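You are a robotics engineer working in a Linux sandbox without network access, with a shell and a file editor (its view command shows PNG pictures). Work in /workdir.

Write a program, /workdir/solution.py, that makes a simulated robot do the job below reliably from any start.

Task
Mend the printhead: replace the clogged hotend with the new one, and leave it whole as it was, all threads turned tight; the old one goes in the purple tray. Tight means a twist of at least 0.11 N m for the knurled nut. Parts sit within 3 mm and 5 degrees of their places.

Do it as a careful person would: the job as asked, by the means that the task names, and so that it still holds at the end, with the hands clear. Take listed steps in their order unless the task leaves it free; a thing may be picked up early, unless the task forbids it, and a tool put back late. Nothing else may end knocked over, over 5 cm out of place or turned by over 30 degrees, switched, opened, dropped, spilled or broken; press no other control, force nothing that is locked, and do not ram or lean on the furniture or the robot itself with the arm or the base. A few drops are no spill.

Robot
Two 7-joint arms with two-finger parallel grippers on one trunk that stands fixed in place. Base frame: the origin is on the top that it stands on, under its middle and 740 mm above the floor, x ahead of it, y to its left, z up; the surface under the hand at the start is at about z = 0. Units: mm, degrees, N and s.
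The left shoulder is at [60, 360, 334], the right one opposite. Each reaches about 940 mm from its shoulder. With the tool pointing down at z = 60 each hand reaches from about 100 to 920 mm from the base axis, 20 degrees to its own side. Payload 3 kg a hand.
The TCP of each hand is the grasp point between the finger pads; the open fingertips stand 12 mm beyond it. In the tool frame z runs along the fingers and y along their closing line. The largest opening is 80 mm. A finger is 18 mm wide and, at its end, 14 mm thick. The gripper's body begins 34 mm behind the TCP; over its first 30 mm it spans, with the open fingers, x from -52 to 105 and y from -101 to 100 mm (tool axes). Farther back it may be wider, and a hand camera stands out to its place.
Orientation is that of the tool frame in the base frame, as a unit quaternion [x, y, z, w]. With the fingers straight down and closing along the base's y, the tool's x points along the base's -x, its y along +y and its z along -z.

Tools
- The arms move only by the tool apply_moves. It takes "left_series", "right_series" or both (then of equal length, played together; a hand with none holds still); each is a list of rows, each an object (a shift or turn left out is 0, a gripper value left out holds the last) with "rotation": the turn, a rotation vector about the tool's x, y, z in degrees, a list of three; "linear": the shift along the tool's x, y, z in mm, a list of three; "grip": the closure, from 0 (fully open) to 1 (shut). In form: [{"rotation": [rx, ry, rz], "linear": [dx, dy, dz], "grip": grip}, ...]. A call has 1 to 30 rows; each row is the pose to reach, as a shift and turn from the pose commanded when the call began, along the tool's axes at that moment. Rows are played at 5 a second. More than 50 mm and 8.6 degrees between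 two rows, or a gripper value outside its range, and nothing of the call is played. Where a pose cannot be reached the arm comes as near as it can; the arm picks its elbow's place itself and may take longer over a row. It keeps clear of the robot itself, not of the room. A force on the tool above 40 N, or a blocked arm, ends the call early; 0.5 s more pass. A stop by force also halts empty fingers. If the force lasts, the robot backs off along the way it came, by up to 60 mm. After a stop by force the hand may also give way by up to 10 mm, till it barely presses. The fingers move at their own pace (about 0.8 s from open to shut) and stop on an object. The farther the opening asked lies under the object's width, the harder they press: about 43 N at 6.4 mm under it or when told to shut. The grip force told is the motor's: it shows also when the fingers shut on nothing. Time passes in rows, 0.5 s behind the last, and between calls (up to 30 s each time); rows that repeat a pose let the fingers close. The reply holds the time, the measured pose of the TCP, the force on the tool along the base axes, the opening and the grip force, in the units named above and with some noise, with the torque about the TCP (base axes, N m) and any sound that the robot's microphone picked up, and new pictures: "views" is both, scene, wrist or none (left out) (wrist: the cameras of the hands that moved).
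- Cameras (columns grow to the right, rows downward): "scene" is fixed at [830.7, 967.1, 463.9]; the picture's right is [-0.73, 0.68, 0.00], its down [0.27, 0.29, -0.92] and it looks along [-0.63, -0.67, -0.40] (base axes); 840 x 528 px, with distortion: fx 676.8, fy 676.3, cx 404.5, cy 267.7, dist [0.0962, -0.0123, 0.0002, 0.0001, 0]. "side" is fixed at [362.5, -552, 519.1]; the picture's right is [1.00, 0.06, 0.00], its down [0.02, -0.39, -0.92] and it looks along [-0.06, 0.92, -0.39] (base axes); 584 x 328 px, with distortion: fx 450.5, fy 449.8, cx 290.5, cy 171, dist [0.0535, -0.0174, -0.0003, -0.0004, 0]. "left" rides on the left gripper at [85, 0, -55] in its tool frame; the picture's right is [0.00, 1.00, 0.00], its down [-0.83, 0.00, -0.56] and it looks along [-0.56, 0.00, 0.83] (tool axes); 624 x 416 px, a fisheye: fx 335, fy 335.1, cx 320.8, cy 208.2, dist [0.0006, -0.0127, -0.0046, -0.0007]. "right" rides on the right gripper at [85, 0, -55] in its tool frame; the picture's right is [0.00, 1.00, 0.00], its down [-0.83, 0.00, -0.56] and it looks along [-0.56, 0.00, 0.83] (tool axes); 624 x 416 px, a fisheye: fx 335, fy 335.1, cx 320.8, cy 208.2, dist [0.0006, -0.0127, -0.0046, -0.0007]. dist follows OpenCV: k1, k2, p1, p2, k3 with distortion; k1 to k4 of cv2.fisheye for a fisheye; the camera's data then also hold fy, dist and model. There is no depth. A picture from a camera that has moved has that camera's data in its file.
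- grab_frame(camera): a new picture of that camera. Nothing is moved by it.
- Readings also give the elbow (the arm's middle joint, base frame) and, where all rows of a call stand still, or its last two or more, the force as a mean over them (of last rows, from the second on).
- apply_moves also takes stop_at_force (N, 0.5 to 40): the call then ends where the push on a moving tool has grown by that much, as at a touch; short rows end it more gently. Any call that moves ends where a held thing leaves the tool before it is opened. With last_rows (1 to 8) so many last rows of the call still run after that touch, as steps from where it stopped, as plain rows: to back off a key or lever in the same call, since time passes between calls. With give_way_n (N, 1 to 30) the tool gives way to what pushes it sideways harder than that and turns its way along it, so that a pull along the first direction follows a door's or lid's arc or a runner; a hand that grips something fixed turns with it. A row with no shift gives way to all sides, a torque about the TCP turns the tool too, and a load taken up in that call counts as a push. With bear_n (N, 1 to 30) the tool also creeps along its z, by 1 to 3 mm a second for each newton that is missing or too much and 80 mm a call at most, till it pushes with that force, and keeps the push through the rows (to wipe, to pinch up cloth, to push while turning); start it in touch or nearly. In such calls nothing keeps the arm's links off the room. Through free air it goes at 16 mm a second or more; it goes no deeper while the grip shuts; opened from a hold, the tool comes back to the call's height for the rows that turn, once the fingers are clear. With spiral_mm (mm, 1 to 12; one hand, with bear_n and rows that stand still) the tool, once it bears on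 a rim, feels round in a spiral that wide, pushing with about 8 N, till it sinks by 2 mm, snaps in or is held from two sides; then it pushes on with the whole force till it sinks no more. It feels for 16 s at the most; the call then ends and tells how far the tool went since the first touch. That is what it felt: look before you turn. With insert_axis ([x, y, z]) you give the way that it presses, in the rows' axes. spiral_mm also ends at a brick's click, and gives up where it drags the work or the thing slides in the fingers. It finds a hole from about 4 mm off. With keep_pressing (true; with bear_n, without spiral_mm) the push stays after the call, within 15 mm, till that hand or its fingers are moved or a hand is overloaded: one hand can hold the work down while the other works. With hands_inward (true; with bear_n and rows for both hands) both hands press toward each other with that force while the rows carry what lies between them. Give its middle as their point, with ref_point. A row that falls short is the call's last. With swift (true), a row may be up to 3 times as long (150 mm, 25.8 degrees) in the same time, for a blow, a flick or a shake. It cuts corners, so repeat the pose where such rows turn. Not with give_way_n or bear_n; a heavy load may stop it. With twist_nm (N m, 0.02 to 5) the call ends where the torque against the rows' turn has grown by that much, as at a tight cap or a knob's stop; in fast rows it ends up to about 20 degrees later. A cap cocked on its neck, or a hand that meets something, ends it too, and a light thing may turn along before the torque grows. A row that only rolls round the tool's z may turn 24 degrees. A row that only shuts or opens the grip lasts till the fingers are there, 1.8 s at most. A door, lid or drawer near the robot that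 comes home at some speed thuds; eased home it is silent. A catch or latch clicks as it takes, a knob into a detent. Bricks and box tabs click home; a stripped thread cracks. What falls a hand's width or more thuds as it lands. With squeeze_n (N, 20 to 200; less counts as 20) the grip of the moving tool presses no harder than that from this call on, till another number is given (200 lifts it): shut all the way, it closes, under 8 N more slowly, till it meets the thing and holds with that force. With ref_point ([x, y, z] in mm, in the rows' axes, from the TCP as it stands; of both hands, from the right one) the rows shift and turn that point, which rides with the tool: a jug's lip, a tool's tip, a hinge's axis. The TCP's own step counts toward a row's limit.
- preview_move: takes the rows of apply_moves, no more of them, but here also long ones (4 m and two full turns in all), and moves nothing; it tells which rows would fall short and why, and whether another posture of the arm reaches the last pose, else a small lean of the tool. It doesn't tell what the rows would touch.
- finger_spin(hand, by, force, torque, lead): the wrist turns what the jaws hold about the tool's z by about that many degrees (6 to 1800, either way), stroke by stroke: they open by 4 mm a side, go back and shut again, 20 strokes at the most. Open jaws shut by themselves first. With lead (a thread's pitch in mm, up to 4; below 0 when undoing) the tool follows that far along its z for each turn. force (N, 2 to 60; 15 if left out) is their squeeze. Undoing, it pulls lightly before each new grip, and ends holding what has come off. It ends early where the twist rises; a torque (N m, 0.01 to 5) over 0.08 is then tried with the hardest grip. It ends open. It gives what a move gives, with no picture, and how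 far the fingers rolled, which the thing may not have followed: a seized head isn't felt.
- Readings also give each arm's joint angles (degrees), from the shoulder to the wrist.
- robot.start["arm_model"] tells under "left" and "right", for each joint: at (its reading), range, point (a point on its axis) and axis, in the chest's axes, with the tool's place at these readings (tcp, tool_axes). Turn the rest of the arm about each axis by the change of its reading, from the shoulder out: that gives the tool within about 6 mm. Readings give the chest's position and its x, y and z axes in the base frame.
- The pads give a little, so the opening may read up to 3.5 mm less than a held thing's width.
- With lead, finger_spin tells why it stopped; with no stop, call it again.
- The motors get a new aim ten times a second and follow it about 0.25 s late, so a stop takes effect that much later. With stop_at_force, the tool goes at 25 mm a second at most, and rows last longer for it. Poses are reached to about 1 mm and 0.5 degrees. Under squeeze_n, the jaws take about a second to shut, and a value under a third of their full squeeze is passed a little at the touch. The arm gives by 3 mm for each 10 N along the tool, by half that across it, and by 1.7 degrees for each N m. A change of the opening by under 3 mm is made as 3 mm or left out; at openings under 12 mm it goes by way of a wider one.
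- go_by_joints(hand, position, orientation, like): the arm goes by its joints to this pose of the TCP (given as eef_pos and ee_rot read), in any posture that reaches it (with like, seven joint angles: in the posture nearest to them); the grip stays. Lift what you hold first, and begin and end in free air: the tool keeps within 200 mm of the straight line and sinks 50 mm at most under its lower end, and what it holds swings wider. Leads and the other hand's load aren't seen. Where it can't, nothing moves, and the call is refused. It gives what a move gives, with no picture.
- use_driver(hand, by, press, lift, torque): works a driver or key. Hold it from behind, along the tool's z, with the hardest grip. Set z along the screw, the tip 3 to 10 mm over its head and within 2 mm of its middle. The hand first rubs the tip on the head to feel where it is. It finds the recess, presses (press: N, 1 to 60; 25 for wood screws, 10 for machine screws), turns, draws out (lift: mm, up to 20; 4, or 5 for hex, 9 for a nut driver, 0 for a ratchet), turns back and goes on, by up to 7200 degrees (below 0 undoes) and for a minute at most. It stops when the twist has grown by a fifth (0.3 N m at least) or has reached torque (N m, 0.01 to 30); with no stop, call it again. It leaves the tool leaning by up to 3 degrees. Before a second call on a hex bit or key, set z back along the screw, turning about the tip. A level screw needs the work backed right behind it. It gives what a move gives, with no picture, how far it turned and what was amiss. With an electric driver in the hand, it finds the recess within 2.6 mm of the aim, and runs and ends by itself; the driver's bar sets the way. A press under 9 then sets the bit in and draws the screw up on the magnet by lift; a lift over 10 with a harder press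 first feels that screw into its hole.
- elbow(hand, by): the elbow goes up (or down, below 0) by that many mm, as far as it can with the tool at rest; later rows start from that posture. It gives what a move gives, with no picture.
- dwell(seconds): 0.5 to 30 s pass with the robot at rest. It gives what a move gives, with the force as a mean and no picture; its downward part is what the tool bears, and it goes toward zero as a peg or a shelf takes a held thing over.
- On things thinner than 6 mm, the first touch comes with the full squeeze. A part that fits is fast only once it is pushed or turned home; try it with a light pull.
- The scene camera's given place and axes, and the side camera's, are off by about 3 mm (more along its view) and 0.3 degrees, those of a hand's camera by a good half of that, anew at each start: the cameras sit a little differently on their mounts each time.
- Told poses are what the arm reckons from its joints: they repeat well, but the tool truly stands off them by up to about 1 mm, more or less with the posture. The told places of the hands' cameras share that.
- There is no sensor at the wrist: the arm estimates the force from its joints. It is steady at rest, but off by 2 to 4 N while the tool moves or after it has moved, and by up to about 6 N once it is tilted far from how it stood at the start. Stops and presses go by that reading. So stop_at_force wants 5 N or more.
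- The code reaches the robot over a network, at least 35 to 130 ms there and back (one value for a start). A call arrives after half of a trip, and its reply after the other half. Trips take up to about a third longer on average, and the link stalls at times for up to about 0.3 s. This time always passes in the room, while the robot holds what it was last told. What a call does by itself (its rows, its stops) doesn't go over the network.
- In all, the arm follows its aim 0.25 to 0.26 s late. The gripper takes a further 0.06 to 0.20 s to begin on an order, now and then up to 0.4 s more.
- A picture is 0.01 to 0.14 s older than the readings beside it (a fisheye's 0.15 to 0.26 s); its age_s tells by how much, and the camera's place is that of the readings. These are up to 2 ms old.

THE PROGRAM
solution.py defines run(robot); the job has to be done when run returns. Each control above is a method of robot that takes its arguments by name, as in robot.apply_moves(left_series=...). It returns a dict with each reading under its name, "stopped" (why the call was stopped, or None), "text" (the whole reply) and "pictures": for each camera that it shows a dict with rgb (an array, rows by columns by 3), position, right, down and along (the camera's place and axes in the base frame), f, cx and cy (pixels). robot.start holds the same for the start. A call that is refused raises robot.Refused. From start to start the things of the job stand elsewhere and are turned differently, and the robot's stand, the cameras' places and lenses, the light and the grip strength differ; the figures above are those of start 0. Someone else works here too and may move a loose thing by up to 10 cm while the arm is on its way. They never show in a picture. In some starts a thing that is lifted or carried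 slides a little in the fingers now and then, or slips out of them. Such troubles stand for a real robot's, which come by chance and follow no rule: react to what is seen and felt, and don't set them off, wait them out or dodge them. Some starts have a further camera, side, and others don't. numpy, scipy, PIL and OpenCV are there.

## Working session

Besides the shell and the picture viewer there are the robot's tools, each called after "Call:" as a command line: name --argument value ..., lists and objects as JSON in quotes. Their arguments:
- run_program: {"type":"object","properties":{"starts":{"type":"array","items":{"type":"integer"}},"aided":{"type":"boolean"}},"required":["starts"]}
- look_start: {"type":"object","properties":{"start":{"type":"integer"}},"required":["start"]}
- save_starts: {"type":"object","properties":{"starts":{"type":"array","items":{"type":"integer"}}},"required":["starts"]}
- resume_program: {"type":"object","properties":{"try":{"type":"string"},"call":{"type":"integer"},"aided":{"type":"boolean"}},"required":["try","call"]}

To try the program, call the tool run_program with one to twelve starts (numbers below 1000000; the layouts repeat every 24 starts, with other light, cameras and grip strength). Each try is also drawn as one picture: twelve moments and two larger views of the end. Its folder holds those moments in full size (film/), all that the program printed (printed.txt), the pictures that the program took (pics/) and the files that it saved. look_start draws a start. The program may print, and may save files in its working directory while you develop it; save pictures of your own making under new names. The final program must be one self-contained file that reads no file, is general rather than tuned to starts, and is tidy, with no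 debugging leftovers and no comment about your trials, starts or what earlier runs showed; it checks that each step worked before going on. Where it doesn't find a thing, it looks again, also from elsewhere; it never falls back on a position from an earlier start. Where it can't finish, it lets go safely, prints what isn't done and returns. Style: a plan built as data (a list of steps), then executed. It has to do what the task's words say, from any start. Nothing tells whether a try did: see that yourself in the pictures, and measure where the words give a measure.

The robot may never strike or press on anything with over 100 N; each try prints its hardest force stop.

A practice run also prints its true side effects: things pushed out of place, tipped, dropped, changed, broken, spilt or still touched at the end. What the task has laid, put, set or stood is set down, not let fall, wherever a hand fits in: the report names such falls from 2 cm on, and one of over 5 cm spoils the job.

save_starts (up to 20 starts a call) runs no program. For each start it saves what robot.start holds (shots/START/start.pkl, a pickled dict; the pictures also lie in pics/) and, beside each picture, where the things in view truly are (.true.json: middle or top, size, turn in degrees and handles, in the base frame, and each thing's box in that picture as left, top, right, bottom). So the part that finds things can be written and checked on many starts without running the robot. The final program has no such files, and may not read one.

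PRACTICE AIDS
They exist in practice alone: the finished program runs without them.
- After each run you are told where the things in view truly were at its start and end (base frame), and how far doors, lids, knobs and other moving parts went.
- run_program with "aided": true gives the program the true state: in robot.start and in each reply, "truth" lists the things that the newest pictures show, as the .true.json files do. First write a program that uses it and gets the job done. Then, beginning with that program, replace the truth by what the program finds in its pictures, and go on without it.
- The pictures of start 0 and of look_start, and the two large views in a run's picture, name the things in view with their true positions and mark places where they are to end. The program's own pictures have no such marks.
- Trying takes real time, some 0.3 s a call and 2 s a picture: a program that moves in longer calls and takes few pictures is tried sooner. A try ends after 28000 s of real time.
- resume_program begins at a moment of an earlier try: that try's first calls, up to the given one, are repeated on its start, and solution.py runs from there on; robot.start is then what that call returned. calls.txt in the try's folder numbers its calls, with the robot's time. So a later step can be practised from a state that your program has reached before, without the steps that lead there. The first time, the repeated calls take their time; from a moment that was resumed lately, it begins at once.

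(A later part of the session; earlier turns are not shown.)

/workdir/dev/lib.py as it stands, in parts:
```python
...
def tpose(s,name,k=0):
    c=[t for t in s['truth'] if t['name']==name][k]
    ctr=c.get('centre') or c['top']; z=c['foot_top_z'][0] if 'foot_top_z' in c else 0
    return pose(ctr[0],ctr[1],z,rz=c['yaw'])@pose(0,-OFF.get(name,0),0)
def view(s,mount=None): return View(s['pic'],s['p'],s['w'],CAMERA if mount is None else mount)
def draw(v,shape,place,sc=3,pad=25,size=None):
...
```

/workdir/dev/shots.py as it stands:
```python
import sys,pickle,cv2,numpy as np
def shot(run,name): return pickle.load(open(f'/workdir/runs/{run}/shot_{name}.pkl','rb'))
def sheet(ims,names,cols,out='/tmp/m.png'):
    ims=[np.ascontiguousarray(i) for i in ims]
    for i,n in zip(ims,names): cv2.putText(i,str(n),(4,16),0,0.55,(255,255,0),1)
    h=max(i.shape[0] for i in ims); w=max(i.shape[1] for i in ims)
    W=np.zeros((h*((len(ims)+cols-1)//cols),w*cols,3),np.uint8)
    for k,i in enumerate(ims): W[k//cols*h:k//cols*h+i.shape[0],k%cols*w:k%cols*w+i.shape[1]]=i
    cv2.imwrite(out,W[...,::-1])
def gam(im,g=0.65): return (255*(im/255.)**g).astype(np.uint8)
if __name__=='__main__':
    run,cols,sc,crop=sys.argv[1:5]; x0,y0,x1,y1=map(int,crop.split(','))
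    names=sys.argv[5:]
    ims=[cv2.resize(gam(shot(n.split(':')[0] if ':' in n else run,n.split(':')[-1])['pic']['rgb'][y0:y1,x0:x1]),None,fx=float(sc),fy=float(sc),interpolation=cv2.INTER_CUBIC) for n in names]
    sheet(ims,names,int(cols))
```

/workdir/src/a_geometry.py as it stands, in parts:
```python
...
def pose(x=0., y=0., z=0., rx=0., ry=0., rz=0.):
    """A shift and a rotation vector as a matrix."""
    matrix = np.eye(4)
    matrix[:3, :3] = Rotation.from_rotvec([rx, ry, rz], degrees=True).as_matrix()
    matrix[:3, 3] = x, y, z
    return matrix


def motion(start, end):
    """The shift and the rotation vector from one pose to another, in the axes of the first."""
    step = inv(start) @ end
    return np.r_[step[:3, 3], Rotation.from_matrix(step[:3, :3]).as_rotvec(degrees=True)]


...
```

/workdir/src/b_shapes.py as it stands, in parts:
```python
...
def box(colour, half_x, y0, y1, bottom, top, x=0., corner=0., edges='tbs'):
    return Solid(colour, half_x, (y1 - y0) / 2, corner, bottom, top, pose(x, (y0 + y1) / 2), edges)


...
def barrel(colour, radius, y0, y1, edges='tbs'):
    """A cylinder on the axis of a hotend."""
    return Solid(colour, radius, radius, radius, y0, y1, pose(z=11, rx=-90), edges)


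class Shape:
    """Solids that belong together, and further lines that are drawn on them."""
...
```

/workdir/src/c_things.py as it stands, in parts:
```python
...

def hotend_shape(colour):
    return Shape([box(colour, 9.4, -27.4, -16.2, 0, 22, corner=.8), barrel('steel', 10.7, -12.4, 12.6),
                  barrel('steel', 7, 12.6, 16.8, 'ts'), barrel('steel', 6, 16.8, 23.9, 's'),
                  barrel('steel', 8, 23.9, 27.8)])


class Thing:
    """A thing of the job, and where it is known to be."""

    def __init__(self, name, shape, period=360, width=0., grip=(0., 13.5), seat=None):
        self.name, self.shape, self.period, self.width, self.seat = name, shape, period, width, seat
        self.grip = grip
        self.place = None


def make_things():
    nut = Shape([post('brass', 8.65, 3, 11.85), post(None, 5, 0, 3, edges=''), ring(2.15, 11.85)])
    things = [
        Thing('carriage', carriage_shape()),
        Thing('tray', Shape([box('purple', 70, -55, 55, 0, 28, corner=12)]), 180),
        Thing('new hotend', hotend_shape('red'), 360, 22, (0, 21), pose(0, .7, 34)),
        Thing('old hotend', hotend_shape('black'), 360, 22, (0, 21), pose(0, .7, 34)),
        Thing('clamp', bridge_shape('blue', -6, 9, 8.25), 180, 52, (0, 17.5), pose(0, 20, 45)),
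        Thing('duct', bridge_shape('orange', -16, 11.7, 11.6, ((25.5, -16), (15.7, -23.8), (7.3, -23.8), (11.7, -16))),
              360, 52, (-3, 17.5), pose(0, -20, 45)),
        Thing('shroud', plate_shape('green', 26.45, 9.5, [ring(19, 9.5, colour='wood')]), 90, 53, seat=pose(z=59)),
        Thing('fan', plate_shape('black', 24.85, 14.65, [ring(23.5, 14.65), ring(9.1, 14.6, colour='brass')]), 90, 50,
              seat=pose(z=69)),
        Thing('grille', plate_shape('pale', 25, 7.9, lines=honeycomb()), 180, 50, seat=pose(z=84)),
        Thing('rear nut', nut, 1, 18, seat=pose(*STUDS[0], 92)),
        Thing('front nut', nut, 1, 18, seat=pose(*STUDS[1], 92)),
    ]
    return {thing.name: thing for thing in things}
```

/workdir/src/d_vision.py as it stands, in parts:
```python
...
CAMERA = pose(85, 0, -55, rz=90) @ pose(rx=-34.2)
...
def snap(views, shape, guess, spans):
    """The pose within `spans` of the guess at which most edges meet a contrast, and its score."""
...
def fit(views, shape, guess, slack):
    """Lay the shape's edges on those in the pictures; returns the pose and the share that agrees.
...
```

View /tmp/m.png

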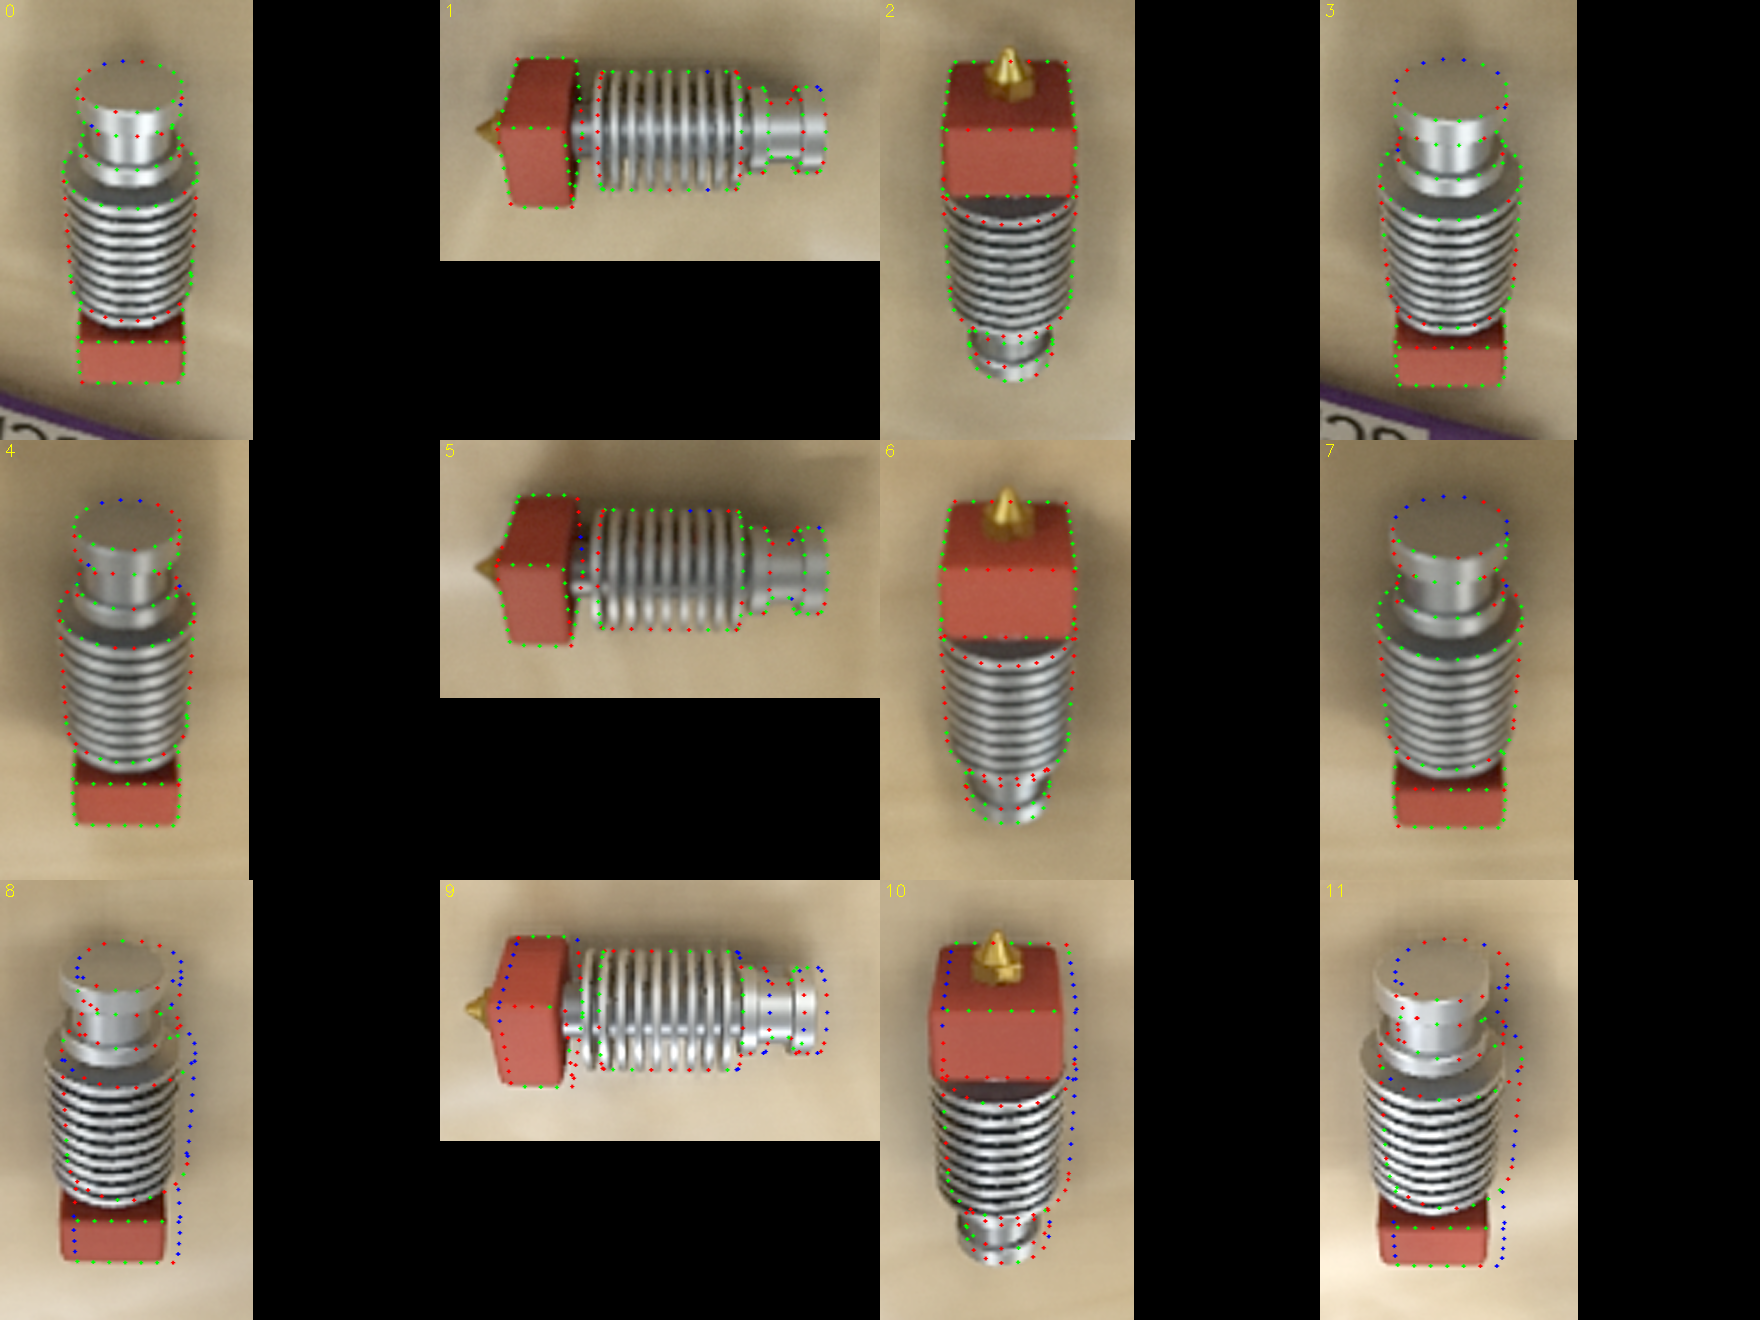

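```bash
cd /workdir && python3 - <<'E'
import re
s=open('src/c_things.py').read()
a=s.index("def hotend_shape"); b=s.index("class Thing")
s=s[:a]+'''def hotend_shape(colour):
    return Shape([box(colour, 9.3, -27.5, -16.3, 1, 21.6, corner=.8), barrel('steel', 10.7, -12.2, 12.85),
                  barrel('steel', 7.75, 14, 17.8, 'ts'), barrel('steel', 5, 17.8, 23.8, ''),
                  barrel('steel', 7.8, 23.8, 27.8)])


'''+s[b:]
s=s.replace("box('purple', 70, -55, 55, 0, 28, corner=12)","box('purple', 70, -55, 55, 0, 27, corner=12, edges='t')")
open('src/c_things.py','w').write(s)
E
ls runs/012_start4 runs/011_start4 runs/006_start4 runs/006_start28 runs/013_start4| tr '\n' ' '; cat dev/e10.py; cat runs/012_start4/log.txt | cut -c1-210 | head -90
```

```text
runs/006_start28: calls.txt film film.png log.txt pics printed.txt shot_clamp_grip.pkl shot_clamp_held.pkl shot_clamp_lifted.pkl shot_clamp_parked.pkl shot_clamp_top.pkl shot_duct_grip.pkl shot_duct_held.pkl shot_duct_lifted.pkl shot_duct_parked.pkl shot_duct_top.pkl shot_duct_top2.pkl shot_fan_grip.pkl shot_fan_held.pkl shot_fan_lifted.pkl shot_fan_parked.pkl shot_fan_top.pkl shot_grille_grip.pkl shot_grille_held.pkl shot_grille_lifted.pkl shot_grille_parked.pkl shot_grille_top.pkl shot_h0.pkl shot_h1.pkl shot_h2.pkl shot_hot0.pkl shot_hot1.pkl shot_hot2.pkl shot_nut0_held.pkl shot_nut0_lifted.pkl shot_nut0_open.pkl shot_nut0_parked.pkl shot_nut0_undone.pkl shot_nut1_held.pkl shot_nut1_lifted.pkl shot_nut1_open.pkl shot_nut1_parked.pkl shot_nut1_undone.pkl shot_probe.pkl shot_shroud_grip.pkl shot_shroud_held.pkl shot_shroud_lifted.pkl shot_shroud_parked.pkl shot_shroud_top.pkl shot_shroud_top2.pkl solution.py  runs/006_start4: calls.txt film film.png log.txt pics printed.txt shot_clamp_grip.pkl shot_clamp_held.pkl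 shot_clamp_lifted.pkl shot_clamp_parked.pkl shot_clamp_top.pkl shot_duct_grip.pkl shot_duct_held.pkl shot_duct_lifted.pkl shot_duct_parked.pkl shot_duct_top.pkl shot_duct_top2.pkl shot_fan_grip.pkl shot_fan_held.pkl shot_fan_lifted.pkl shot_fan_parked.pkl shot_fan_top.pkl shot_grille_grip.pkl shot_grille_held.pkl shot_grille_lifted.pkl shot_grille_parked.pkl shot_grille_top.pkl shot_h0.pkl shot_h1.pkl shot_h2.pkl shot_hot0.pkl shot_hot1.pkl shot_hot2.pkl shot_nut0_held.pkl shot_nut0_lifted.pkl shot_nut0_open.pkl shot_nut0_parked.pkl shot_nut0_undone.pkl shot_nut1_held.pkl shot_nut1_lifted.pkl shot_nut1_open.pkl shot_nut1_parked.pkl shot_nut1_undone.pkl shot_probe.pkl shot_shroud_grip.pkl shot_shroud_held.pkl shot_shroud_lifted.pkl shot_shroud_parked.pkl shot_shroud_top.pkl shot_shroud_top2.pkl solution.py  runs/011_start4: calls.txt film film.png log.txt pics printed.txt shot_h0.pkl shot_old_grip.pkl shot_old_lifted.pkl solution.py  runs/012_start4: calls.txt film film.png log.txt pics printed.txt shot_clamp0.pkl shot_clamp_held0.pkl shot_clamp_held1.pkl shot_clamp_held2.pkl shot_clamp_held3.pkl shot_clamp_held4.pkl shot_clamp_held5.pkl shot_clamp_held6.pkl shot_h0.pkl shot_new0.pkl shot_new1.pkl shot_new_held.pkl shot_new_in.pkl shot_new_in2.pkl shot_new_let.pkl shot_new_low.pkl shot_old_grip.pkl shot_old_in.pkl shot_old_lifted.pkl shot_old_tray.pkl solution.py  runs/013_start4: calls.txt film film.png log.txt pics printed.txt shot_cla0.pkl shot_cla_held0.pkl shot_cla_held1.pkl shot_cla_held2.pkl shot_cla_held3.pkl shot_cla_held4.pkl shot_cla_held5.pkl shot_cla_held6.pkl shot_clamp_in.pkl shot_clamp_low.pkl shot_fro0.pkl shot_fro_held0.pkl shot_fro_held1.pkl shot_fro_held2.pkl shot_gri0.pkl shot_gri_held0.pkl shot_gri_held1.pkl shot_gri_held2.pkl shot_gri_held3.pkl shot_gri_held4.pkl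 shot_grille_in.pkl solution.py def run(robot):
    a = X(robot, 'right', CAMERA @ pose(0.23, -0.78, -1.14, -0.09, -0.02, 0.32))
    th = make_things(); H = pose(573.45, -361.9, -1.0, rz=117); C = th['carriage'].shape
    X(robot, 'left', CAMERA).hop(pose(360, 660, 430, rz=45) @ pose(ry=180))
    a.go(upright(H, 0, 220)); a.hop(upright(H, 0, 220))
    def pick(t, P, N):
        a.go(raised(a.aim, max(0, 150 - a.aim[2, 3]) + .1)); a.hop(upright(P, 0, 150)); a.go(upright(P, 0, 50), w=t.width + 12, hold=2)
        P = locate(a.look(t.name[:3] + '0', *N), t.shape, P, [4, 4, 0, 0, 0, 5 * (t.period > 1)], [2, 2, .5, 0, 0, 2 * (t.period > 1)], t.name)
        a.go(upright(P, *t.grip), step=10); a.width(t.width - 4 + (t.period == 1)); held = inv(a.T) @ P
        a.go(upright(P, 0, 150)); return held
    def trials(t, held, offsets, N, deep=12):
        nonlocal H
        goal = lambda z, dx=0, dy=0, rz=0: H @ pose(t.seat[0, 3] + dx, t.seat[1, 3] + dy, z, rz=rz) @ pose(rz=yaw_of(upright(np.eye(4), 0, 0) @ held)) @ inv(upright(np.eye(4), 0, 0) @ held @ pose()) @ upright(np.eye(4), 0, 0)
        def goal(z, dx=0, dy=0, rz=0):
            G = upright(H, 0, 0, rz); G = G @ pose(rz=wrap(yaw_of(G @ held) - yaw_of(H) - rz, max(t.period, 90)) * (t.period > 1))
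            G[:3, 3] += carry(H, [t.seat[0, 3] + dx, t.seat[1, 3] + dy, z]) - (G @ held)[:3, 3]; return G
        a.hop(goal(135))
        for k, (dx, dy, rz) in enumerate(offsets):
            a.go(goal(111), step=10, hold=3)
            v = a.look('%s_held%d' % (t.name[:3], k), *N)
            if k == 0 or k == len(offsets) - 1:
                P = locate(v, t.shape, v.tool @ held, [0, 3, 3, 0, 0, 0] if t.period > 1 else [0, 2, 0, 0, 0, 0], [.5, 2, 1, 2, 0, 1] if t.period > 1 else [.5, 1, .2, 0, 0, 0], 'in hand'); held = inv(v.tool) @ P
            v.blinds.append((t.shape, v.tool @ held)); H = locate(v, C, H, [3, 3, 0, 0, 0, 2], [2, 2, .02, 0, 0, 2], 'head')
            a.go(goal(104, dx, dy, rz), step=4); at = motion(H @ t.seat, a.T @ held); log('  TRY', (dx, dy, rz), 'at', at)
            stop = a.go(goal(101 - deep, dx, dy, rz), step=2, stop_at_force=12); log('    ', 'STOP' if stop else 'IN', motion(H @ pose(*t.seat[:2, 3]), a.T @ held), 'F', a.F, tr(a.rep, *N))
        return goal, stop
    N = ('head carriage', 'neck clamp'); t = th['clamp']
    held = pick(t, pose(680, -410, -.5, rz=117), N)
    goal, stop = trials(t, held, [(0, 1, 0), (0, -1, 0), (1, 0, 0), (-1, 0, 0), (0, 1.6, 0), (0, -1.6, 0), (0, 0, 0)], N)
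    if stop: return
    a.go(goal(60), step=6, stop_at_force=15); a.go(goal(48), step=2, stop_at_force=8); log('low', motion(H, a.T)); a.look('clamp_low', *N); a.width(60); a.go(upright(H, 10, 120), hold=2)
    v = a.look('clamp_in', *N); H = locate(v, C, H, [3, 3, 0, 0, 0, 2], [2, 2, .02, 0, 0, 2], 'head'); locate(v, t.shape, H @ t.seat, [0, 0, 6, 0, 0, 0], [.3, .3, 2, 1, 1, .3], 'seated')
    N = ('head carriage', 'fan grille'); t = th['grille']
    held = pick(t, pose(480, -279, -.5, rz=119), N)
    goal, stop = trials(t, held, [(0, 1, 0), (-1, 0, 0), (0, 0, 1.5), (0, -1.5, 0), (0, 0, 0)], N)
    if stop: return
    a.go(goal(66), step=6, stop_at_force=15); a.go(goal(57), step=2, stop_at_force=8); log('low', motion(H, a.T)); a.width(60); a.go(upright(H, 0, 125), hold=2)
    v = a.look('grille_in', *N); H = locate(v, C, H, [3, 3, 0, 0, 0, 2], [2, 2, .02, 0, 0, 2], 'head'); locate(v, t.shape, H @ pose(z=59), [0, 0, 6, 0, 0, 0], [.3, .3, 2, 1, 1, .3], 'seated')
    N = ('head carriage', 'knurled nut'); t = th['front nut']
    held = pick(t, pose(499, -200, -.5, rz=117), N)
    goal, stop = trials(t, held, [(0, 1, 0), (0, -1.6, 0), (0, 0, 0)], N, 8)
    z = motion(H, a.T @ held)[2]; a.go(goal(z - .3)); G = a.aim
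    for k in range(3):
        sweep = 216 if k else 120
        n = sweep // 24
        ways = [(a.aim, 15)] + [(a.aim @ pose(z=.7 * 24 * i / 360, rz=24 * i), 15) for i in range(1, n + 1)]
        a.play(ways, 'turn'); log('   ', tr(a.rep, *N))
        B = a.aim; a.go(raised(B, 3), step=1, stop_at_force=6); log('   pull', tr(a.rep, *N)); a.go(B, step=2)
        a.play([(B, 25)] + [(B @ pose(rz=-24 * i), 25) for i in range(1, 10)], 'back')
    print('done', a.rep['clock'])
 248.6   0s start    [ 573.  -362.   125.8] err [ 0. -0. -0.  0.  0. -0.] F [-0.2 -1.1 -2. ] Mz -0.14 w 30.4 0.2 j7 19
 248.6   0s start    [483.2 -30.6 328.7] err [ 0.  0.  0.  0. -0. -0.] F [-0.3 -0.4 -1. ] Mz 0.17 w 80.0 0.1 j7 43
 251.7   6s joints   [359.6 660.1 430. ] err [ 0.21  0.35  0.   -0.04  0.11 -0.13] F [ 0.6 -3.3  0.7] Mz 0.17 w 80.0 0.0 j7 0
 253.0   9s go       [ 573.4 -362.1  219.2] err [ 0.14 -0.16 -0.3   0.    0.   -0.07] F [-0.9 -1.4 -1.5] Mz -0.14 w 30.4 0.1 j7 15
 257.0   7s joints   [ 573.6 -362.4  219.1] err [ 0.09 -0.51 -0.2   0.25 -0.06 -0.07] F [-0.9 -0.8 -1.7] Mz -0.15 w 30.4 0.1 j7 -28
 258.2   3s go       [ 573.8 -361.7  123.3] err [-0.4   0.02  0.6   0.25 -0.06 -0.07] F [-1.  -1.2 -0.5] Mz 0.14 w 30.4 0.0 j7 -31
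        look h0 [('head c', [552.0, -373.0, 51.0], 117.0, 0), ('new ho', [669.0, -227.0, 11.0], -63.0, 0), ('clogge', [576.0, -360.0, 45.0], 118.0, 0)]
        fit head [-0.06 -0.71  0.23  0.    0.    0.1 ] score 1.49 share 0.99
 259.4   6s go       [ 574.  -362.1   69.2] err [ 0.33 -0.35 -0.07  0.05  0.25  0.25] F [ 0.2 -1.   0. ] Mz 0.14 w 30.4 0.1 j7 -35
 261.0   4s go       [ 574.1 -362.1   60.6] err [ 0.24 -0.4  -8.47  0.14 -0.08  0.25] F [-1.1 -0.9 -0.7] Mz 0.03 w 30.4 0.0 j7 -36 stopped in row 5 (right hand): the force on the tool changed by as much as was 
  turn 2 0 reached [-0.41  0.23 61.47] [('head c', [552.0, -373.0, 51.0], 117.0, 0), ('new ho', [669.0, -227.0, 11.0], -63.0, 0), ('clogge', [576.0, -360.0, 45.0], 118.0, 0)]
 261.8   3s go       [ 573.4 -361.2   69.2] err [ 0.41  0.73 -0.07  0.11  0.03 -0.44] F [-0.5 -0.2 -0.3] Mz -0.25 w 30.4 0.0 j7 -36
 262.6   2s go       [ 573.6 -361.3   69.1] err [-0.51  0.51  0.03  0.11  0.03 -0.33] F [-0.4  0.  -0.1] Mz -0.25 w 30.4 0.0 j7 -36
 264.4   3s go       [ 573.5 -361.5   52.6] err [-0.33  0.39 -0.47  0.11  0.03 -0.33] F [-0.3 -0.8 -0.3] Mz 0.12 w 30.4 0.1 j7 -37
  turn 2 0.8 reached [ 0.4   0.49 53.47] [('head c', [552.0, -373.0, 51.0], 117.0, 0), ('new ho', [669.0, -227.0, 11.0], -63.0, 0), ('clogge', [576.0, -360.0, 45.0], 118.0, 0)]
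 265.2   2s go       [ 573.2 -361.4   69.5] err [-0.11  0.62 -0.37  0.11  0.03 -0.33] F [-0.6 -0.9 -1.3] Mz -0.29 w 30.4 0.0 j7 -36
 266.1   1s go       [ 575.1 -361.    69.4] err [-0.37  0.1  -0.27  0.11  0.03 -0.17] F [-0.7 -0.6 -1. ] Mz -0.11 w 30.4 0.1 j7 -37
 267.7   3s go       [ 574.8 -361.7   60.9] err [ 0.24 -0.36 -8.77  0.03 -0.11 -0.17] F [-0.7  0.2 -1.1] Mz 0.05 w 30.4 0.0 j7 -37 stopped in row 5 (right hand): the force on the tool changed by as much as was 
  turn 3 -0.8 reached [-0.37 -0.58 61.77] [('head c', [552.0, -373.0, 51.0], 117.0, 0), ('new ho', [669.0, -227.0, 11.0], -63.0, 0), ('clogge', [576.0, -360.0, 45.0], 118.0, 0)]
 268.5   2s go       [ 574.3 -360.2   69.7] err [-0.08  1.19 -0.57  0.11  0.03 -0.17] F [-0.4 -0.8 -2.2] Mz -0.14 w 30.4 0.1 j7 -36
 269.3   2s go       [ 574.5 -360.3   69.5] err [-1.    0.96 -0.37  0.11  0.03 -0.17] F [-0.4 -0.9 -2. ] Mz -0.14 w 30.4 0.1 j7 -36
 271.2   4s go       [ 574.  -361.    56.5] err [-0.22  0.61 -4.37 -0.14  0.08 -0.17] F [-0.4 -0.8 -1.4] Mz 0.0 w 30.4 0.1 j7 -37 stopped in row 6 (right hand): the force on the tool changed by as much as was a
  turn 3 0 reached [ 0.62 -0.19 57.37] [('head c', [552.0, -373.0, 51.0], 117.0, 0), ('new ho', [669.0, -227.0, 11.0], -63.0, 0), ('clogge', [576.0, -360.0, 45.0], 118.0, 0)]
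 272.0   2s go       [ 574.  -361.    56.5] err [-0.22  0.61 -0.37 -0.14  0.08 -0.17] F [-0.1 -0.9 -1.5] Mz 0.0 w 30.4 0.0 j7 -37
 273.0   3s grip 18  [ 573.9 -361.    56.4] err [-0.13  0.66 -0.27 -0.14  0.08  0.08] F [-0.49 -0.89 -1.54] Mz 0.08 w 20.7 19.9 j7 -37
        look old_grip [('head c', [552.0, -373.0, 51.0], 117.0, 0), ('new ho', [669.0, -227.0, 11.0], -63.0, 0), ('clogge', [576.0, -360.0, 45.0], 120.0, 1)]
 275.1   8s go       [ 573.8 -361.1  124. ] err [ 0.    0.62  0.13 -0.14  0.08  0.08] F [-1.4 -0.5 -1.6] Mz -0.2 w 20.7 19.2 j7 -34
        look old_lifted [('head c', [552.0, -373.0, 51.0], 117.0, 0), ('new ho', [669.0, -227.0, 11.0], -63.0, 0), ('clogge', [576.0, -360.0, 113.0], 120.0, 1)]
        fit old in hand [-0.19  0.23 -0.13 -1.16  0.   -0.32] score 0.70 share 0.47
 276.1   5s go       [ 574.5 -361.1  154.2] err [-0.6   0.27 -0.07 -0.14  0.08  0.08] F [ 0.6 -1.7 -1.1] Mz -0.16 w 20.7 19.7 j7 -33
 279.8   9s joints   [378.4 -80.5 154.1] err [ 0.1   0.63 -0.1  -0.05 -0.1  -0.2 ] F [-0.9 -0.4 -1.7] Mz -0.03 w 20.7 20.5 j7 90
        look old_tray [('head c', [552.0, -373.0, 51.0], 117.0, 0), ('new ho', [669.0, -227.0, 11.0], -63.0, 0), ('clogge', [380.0, -83.0, 143.0], 42.0, 1)]
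 282.2   8s go       [377.7 -81.1  27.7] err [ 0.13 -0.29  0.3  -0.05 -0.1  -0.2 ] F [-0.3 -0.9 -0.9] Mz -0.07 w 20.7 19.7 j7 78
 283.2   2s grip 32  [377.6 -81.   27.9] err [ 0.27 -0.3   0.1  -0.05 -0.1  -0.2 ] F [-0.35 -0.69 -0.65] Mz -0.02 w 31.7 0.2 j7 78
 284.4   3s go       [377.5 -81.3 114. ] err [ 0.11 -0.57  0.    0.01 -0.26 -0.2 ] F [-0.1 -1.8 -2.2] Mz -0.1 w 31.7 0.1 j7 87
        look old_in [('head c', [552.0, -373.0, 51.0], 117.0, 0), ('new ho', [669.0, -227.0, 11.0], -63.0, 0), ('clogge', [378.0, -85.0, 15.0], 43.0, 0)]
 291.9  15s joints   [ 672.  -225.5   79. ] err [-0.15  0.03 -0.    0.    0.    0.07] F [-1.5 -0.4 -0.9] Mz 0.13 w 31.7 0.0 j7 -192
        look new0 [('head c', [552.0, -373.0, 51.0], 117.0, 0), ('new ho', [669.0, -227.0, 11.0], -63.0, 0), ('clogge', [378.0, -85.0, 15.0], 43.0, 0)]
        fit new [-0.22  0.47  0.08  0.    0.    0.29] score 0.78 share 0.69
 293.4   6s go       [ 672.8 -224.9   43.7] err [ 0.37  0.08  0.38 -0.03  0.11 -0.12] F [-0.9 -1.  -1.3] Mz 0.18 w 35.8 0.0 j7 -193
        look new1 [('head c', [552.0, -373.0, 51.0], 117.0, 0), ('new ho', [669.0, -227.0, 11.0], -63.0, 0), ('clogge', [378.0, -85.0, 15.0], 43.0, 0)]
        fit new [ 0.1   0.1  -0.03  0.    0.    0.06] score 0.81 share 0.61
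 294.8   5s go       [ 672.3 -224.9   21.6] err [-0.18 -0.25 -0.55 -0.03  0.11 -0.06] F [-0.7 -1.2  0.7] Mz 0.12 w 35.8 0.1 j7 -192
 295.8   2s grip 18  [ 672.3 -224.9   21.4] err [-0.18 -0.25 -0.35 -0.03  0.11 -0.06] F [-0.62 -1.28  0.74] Mz 0.12 w 20.7 22.1 j7 -192
 297.2   4s go       [ 672.2 -225.4  159.9] err [-0.5   0.14 -0.85 -0.03  0.11 -0.06] F [ 0.5 -0.1 -1.4] Mz -0.07 w 20.7 22.5 j7 -193
 301.9  11s joints   [ 574.2 -361.8  158.9] err [-0.   -0.19  0.23 -0.14  0.08 -0.19] F [-0.5 -0.8 -1.9] Mz -0.08 w 20.7 22.0 j7 -28
 302.7   2s go       [ 574.4 -361.7  128.6] err [-0.22 -0.19  0.53 -0.14  0.08 -0.3 ] F [-0.4 -1.6 -0.5] Mz 0.11 w 20.7 22.0 j7 -29
        look new_held [('head c', [552.0, -373.0, 51.0], 117.0, 0), ('new ho', [578.0, -360.0, 119.0], 117.0, 0), ('clogge', [378.0, -85.0, 15.0], 43.0, 0)]
        fit new in hand [-0.39 -0.37 -0.02  0.12 -0.   -0.01] score 0.50 share 0.52
        fit head [ 0.23  0.64 -0.05  0.    0.    0.04] score 1.49 share 0.98
  goal [ 0.94  0.13 -0.36 -0.03 -0.01 -0.07]
 304.0   5s go       [ 573.1 -362.5   70.5] err [-0.27 -0.67 -0.22 -0.11 -0.03 -0.26] F [-0.7 -1.3  0.1] Mz -0.11 w 20.7 22.5 j7 -30
 305.4   4s go       [ 573.2 -362.2   60.3] err [-0.5  -0.45 -0.02 -0.05  0.22 -0.26] F [ 0.4 -1.3  0.2] Mz 0.23 w 20.7 22.6 j7 -30
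        look new_low [('head c', [552.0, -373.0, 51.0], 117.0, 0), ('new ho', [576.0, -361.0, 50.0], 117.0, 0), ('clogge', [378.0, -85.0, 15.0], 43.0, 0)]
 306.6   5s grip 30  [ 573.3 -362.1   60.4] err [-0.63 -0.4  -0.12 -0.11 -0.03 -0.15] F [ 2.58 -1.14 -0.12] Mz 0.33 w 30.7 0.0 j7 -30
        look new_let [('head c', [552.0, -373.0, 51.0], 117.0, 0), ('new ho', [576.0, -361.0, 45.0], 117.0, 0), ('clogge', [378.0, -85.0, 15.0], 43.0, 0)]
 307.8   6s go       [ 573.  -361.7  104.2] err [ 0.39  0.22 -0.12 -0.06 -0.25  0.07] F [-0.8 -0.5 -0.7] Mz -0.13 w 30.7 0.0 j7 -29
        look new_in [('head c', [552.0, -373.0, 51.0], 117.0, 0), ('new ho', [576.0, -361.0, 45.0], 117.0, 0), ('clogge', [378.0, -85.0, 15.0], 43.0, 0)]
        fit head [-0.17  0.45 -0.04  0.    0.   -0.12] score 1.49 share 0.96
        fit new seated [-0.46 -1.02 -0.56 -0.47 -0.   -0.49] score 0.70 share 0.66
 310.2   8s go       [ 572.8 -362.   113.7] err [-0.06  0.33  0.34  0.    0.16  0.02] F [-0.7 -0.7 -0.7] Mz -0.12 w 30.7 0.0 j7 -84
        look new_in2 [('head c', [552.0, -373.0, 51.0], 117.0, 0), ('new ho', [576.0, -361.0, 45.0], 117.0, 0), ('clogge', [378.0, -85.0, 15.0], 43.0, 0)]
        fit head [-0.11 -0.31 -0.38  0.    0.   -0.16] score 1.28 share 0.80
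        fit new seated [-0.43 -0.81 -0.12 -0.29 -0.01 -1.27] score 0.55 share 0.56
 312.6   6s go       [ 573.1 -361.7  144.2] err [ 0.17  0.46 -0.55  0.05 -0.22  0.15] F [-0.2 -0.6 -0.6] Mz -0.16 w 30.7 0.0 j7 -27
 314.1   3s joints   [ 680.2 -410.1  124. ] err [-0.13 -0.18  0.    0.03 -0.11  0.04] F [-0.6 -0.8 -1.1] Mz 0.01 w 30.7 0.1 j7 -33
 315.1   2s go       [ 680.3 -410.2   49.6] err [-0.18 -0.31 -0.6   0.05 -0.22  0.04] F [-0.2 -0.6 -0.3] Mz -0.17 w 63.7 0.1 j7 -33
        look clamp0 [('head c', [552.0, -373.0, 51.0], 117.0, 0), ('new ho', [576.0, -361.0, 45.0], 117.0, 0), ('neck c', [680.0, -410.0, 7.0], 117.0, 0)]
        fit clamp [-0.54 -1.13  1.12  0.    0.    0.09] score 1.34 share 0.94
 316.6   5s go       [ 681.1 -410.2   17.8] err [ 0.25 -0.14 -0.18  0.05 -0.22  0.13] F [ 0.6 -1.8 -0.5] Mz 0.06 w 63.7 0.1 j7 -33
 317.6   3s grip 48  [ 680.9 -410.2   17.5] err [ 0.42 -0.05  0.12  0.05 -0.22  0.13] F [ 0.4  -1.82 -0.35] Mz 0.06 w 51.7 24.9 j7 -33
 319.1   5s go       [ 680.6 -409.5  150.3] err [ 0.37  0.71 -0.18  0.03 -0.11  0.13] F [-1.3 -1.2 -1.3] Mz -0.13 w 51.7 24.4 j7 -32
 320.6   5s joints   [ 555.2 -370.9  148.9] err [ 0.29  0.34 -0.25  0.03 -0.11 -0.1 ] F [ 0.8 -0.2 -1.2] Mz -0.19 w 51.7 24.1 j7 -28
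 321.4   3s go       [ 555.7 -370.8  126.8] err [-0.2   0.2  -0.15  0.05 -0.22 -0.1 ] F [-1.9 -1.4 -1. ] Mz 0.01 w 51.7 24.9 j7 -28
        look clamp_held0 [('head c', [552.0, -373.0, 51.0], 117.0, 0), ('new ho', [576.0, -361.0, 45.0], 117.0, 0), ('neck c', [555.0, -371.0, 116.0], 117.0, 0)]
        fit clamp in hand [-0.35  0.39 -1.37  0.55  0.   -0.46] score 1.04 share 0.83
        fit head [-0.15 -0.09  0.71  0.    0.    0.14] score 1.45 share 0.96
 322.4   5s go       [ 555.9 -370.9  123.2] err [-0.21 -0.07 -0.08  0.05 -0.22  0.04] F [-1.4 -1.  -0.7] Mz 0.01 w 51.7 24.5 j7 -28
  bottom at [ -0.08  19.72 105.08] offset 0 0
 325.1   9s go       [ 555.9 -370.6  103.2] err [-0.34  0.2  -0.08  0.05 -0.22  0.04] F [-1.1 -0.9 -1.3] Mz 0.28 w 51.7 24.8 j7 -28
  bottom at [ 0.18 19.58 85.08] IN [('head c', [552.0, -373.0, 51.0], 117.0, 0), ('new ho', [576.0, -361.0, 45.0], 117.0, 0), ('neck c', [555.0, -371.0, 93.0], 117.0, 0)]
 326.3   5s go       [ 555.7 -370.7  128.9] err [-0.12  0.2  -0.28  0.05 -0.22  0.04] F [-1.1 -0.9 -1.9] Mz -0.22 w 51.7 24.5 j7 -28
        look clamp_held1 [('head c', [552.0, -373.0, 51.0], 117.0, 0), ('new ho', [576.0, -361.0, 45.0], 117.0, 0), ('neck c', [555.0, -371.0, 118.0], 117.0, 0)]
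        fit clamp in hand [ 0.01 -0.07 -0.09  0.22 -0.   -0.03] score 1.28 share 0.87
        fit head [-0.15  0.02 -0.1   0.    0.    0.01] score 1.48 share 0.96
 327.3   6s go       [ 555.1 -371.   123. ] err [-0.33  0.37  0.11  0.05 -0.22  0.05] F [-0.9 -2.2 -0.9] Mz 0.03 w 51.7 24.3 j7 -28
  bottom at [  0.35  20.39 104.89] offset 0 0.8
 330.1  10s go       [ 555.7 -370.7  106. ] err [-1.    0.36 -2.89 -0.03 -0.36 -0.06] F [ 2.6 -0.6 -2.2] Mz 0.02 w 51.7 24.0 j7 -29 stopped in row 10 (right hand): the force on the tool changed by as much as wa
  bottom at [ 0.37 19.68 87.89] STOP [('head c', [552.0, -373.0, 51.0], 117.0, 0), ('new ho', [576.0, -361.0, 45.0], 117.0, 0), ('neck c', [555.0, -371.0, 96.0], 117.0, 0)]
 331.3   4s go       [ 554.1 -372.4  128.7] err [ 1.19 -0.42 -0.09 -0.08  0.33 -0.06] F [ 0.1 -0.8 -1.9] Mz -0.16 w 51.7 24.3 j7 -29
```

```bash
cd /workdir && cat > dev/t2.py <<'E'
from lib import *
th=make_things(); M=CAMERA @ pose(0.23, -0.78, -1.14, -0.09, -0.02, 0.32)
ims=[];ns=[]
for run,n,name in [('012_start4','h0','old'),('011_start4','h0','old'),('012_start4','new_in','new'),('012_start4','new_in2','new'),('006_start4','hot0','old'),('006_start4','hot1','old'),('006_start4','hot2','old'),('006_start28','hot0','old'),('006_start28','hot1','old'),('006_start28','hot2','old')]:
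    s=shot(run,n); v=view(s,M if '28' not in run else None); H=tpose(s,'head carriage'); H[2,3]=-1
    C=th['carriage'].shape; S=th[name+' hotend'].shape
    v.blinds.append((S,H@pose(z=34)))
    H,sc=snap([v],C,H,[4,4,0,0,0,2]); H,sh=fit([v],C,H,[2,2,1,0,0,2]); v.blinds.pop(); v.blinds.append((C,H))
    P=H@pose(z=34)
    P1,sc=snap([v],S,P,[1,3,0,0,0,3]); P1,sh=fit([v],S,P1,[1,2,.1,0,0,2]); print(run,n,motion(P,P1),sc,sh)
    ims.append(draw(v,S,P1,size=460,pad=60)); ns.append(n)
sheet(ims,ns,4)
E
python3 dev/t2.py
```

```text
012_start4 h0 [ 0.16  0.51 -0.    0.    0.    0.39] 0.68210465 0.6095238095238096
011_start4 h0 [0.05 0.63 0.   0.   0.   0.29] 0.80738956 0.5619047619047619
012_start4 new_in [-0.41  0.15  0.02  0.    0.   -0.48] 0.86482716 0.6857142857142857
012_start4 new_in2 [-0.4  -0.12  0.    0.    0.   -0.58] 0.8201668 0.6597938144329897
006_start4 hot0 [-0.11  0.74  0.    0.    0.   -0.19] 0.9247906 0.625
006_start4 hot1 [ 0.07  0.58  0.01  0.    0.   -0.2 ] 0.6085196 0.6822429906542056
006_start4 hot2 [-0.07  0.38  0.01  0.    0.   -0.36] 0.67146844 0.632183908045977
006_start28 hot0 [-0.25  0.56 -0.    0.    0.   -0.35] 0.64202213 0.5471698113207547
006_start28 hot1 [-0.75  0.75  0.    0.    0.   -0.91] 0.5290881 0.5887850467289719
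006_start28 hot2 [0.21 0.27 0.02 0.   0.   0.26] 0.53770685 0.6551724137931034
```

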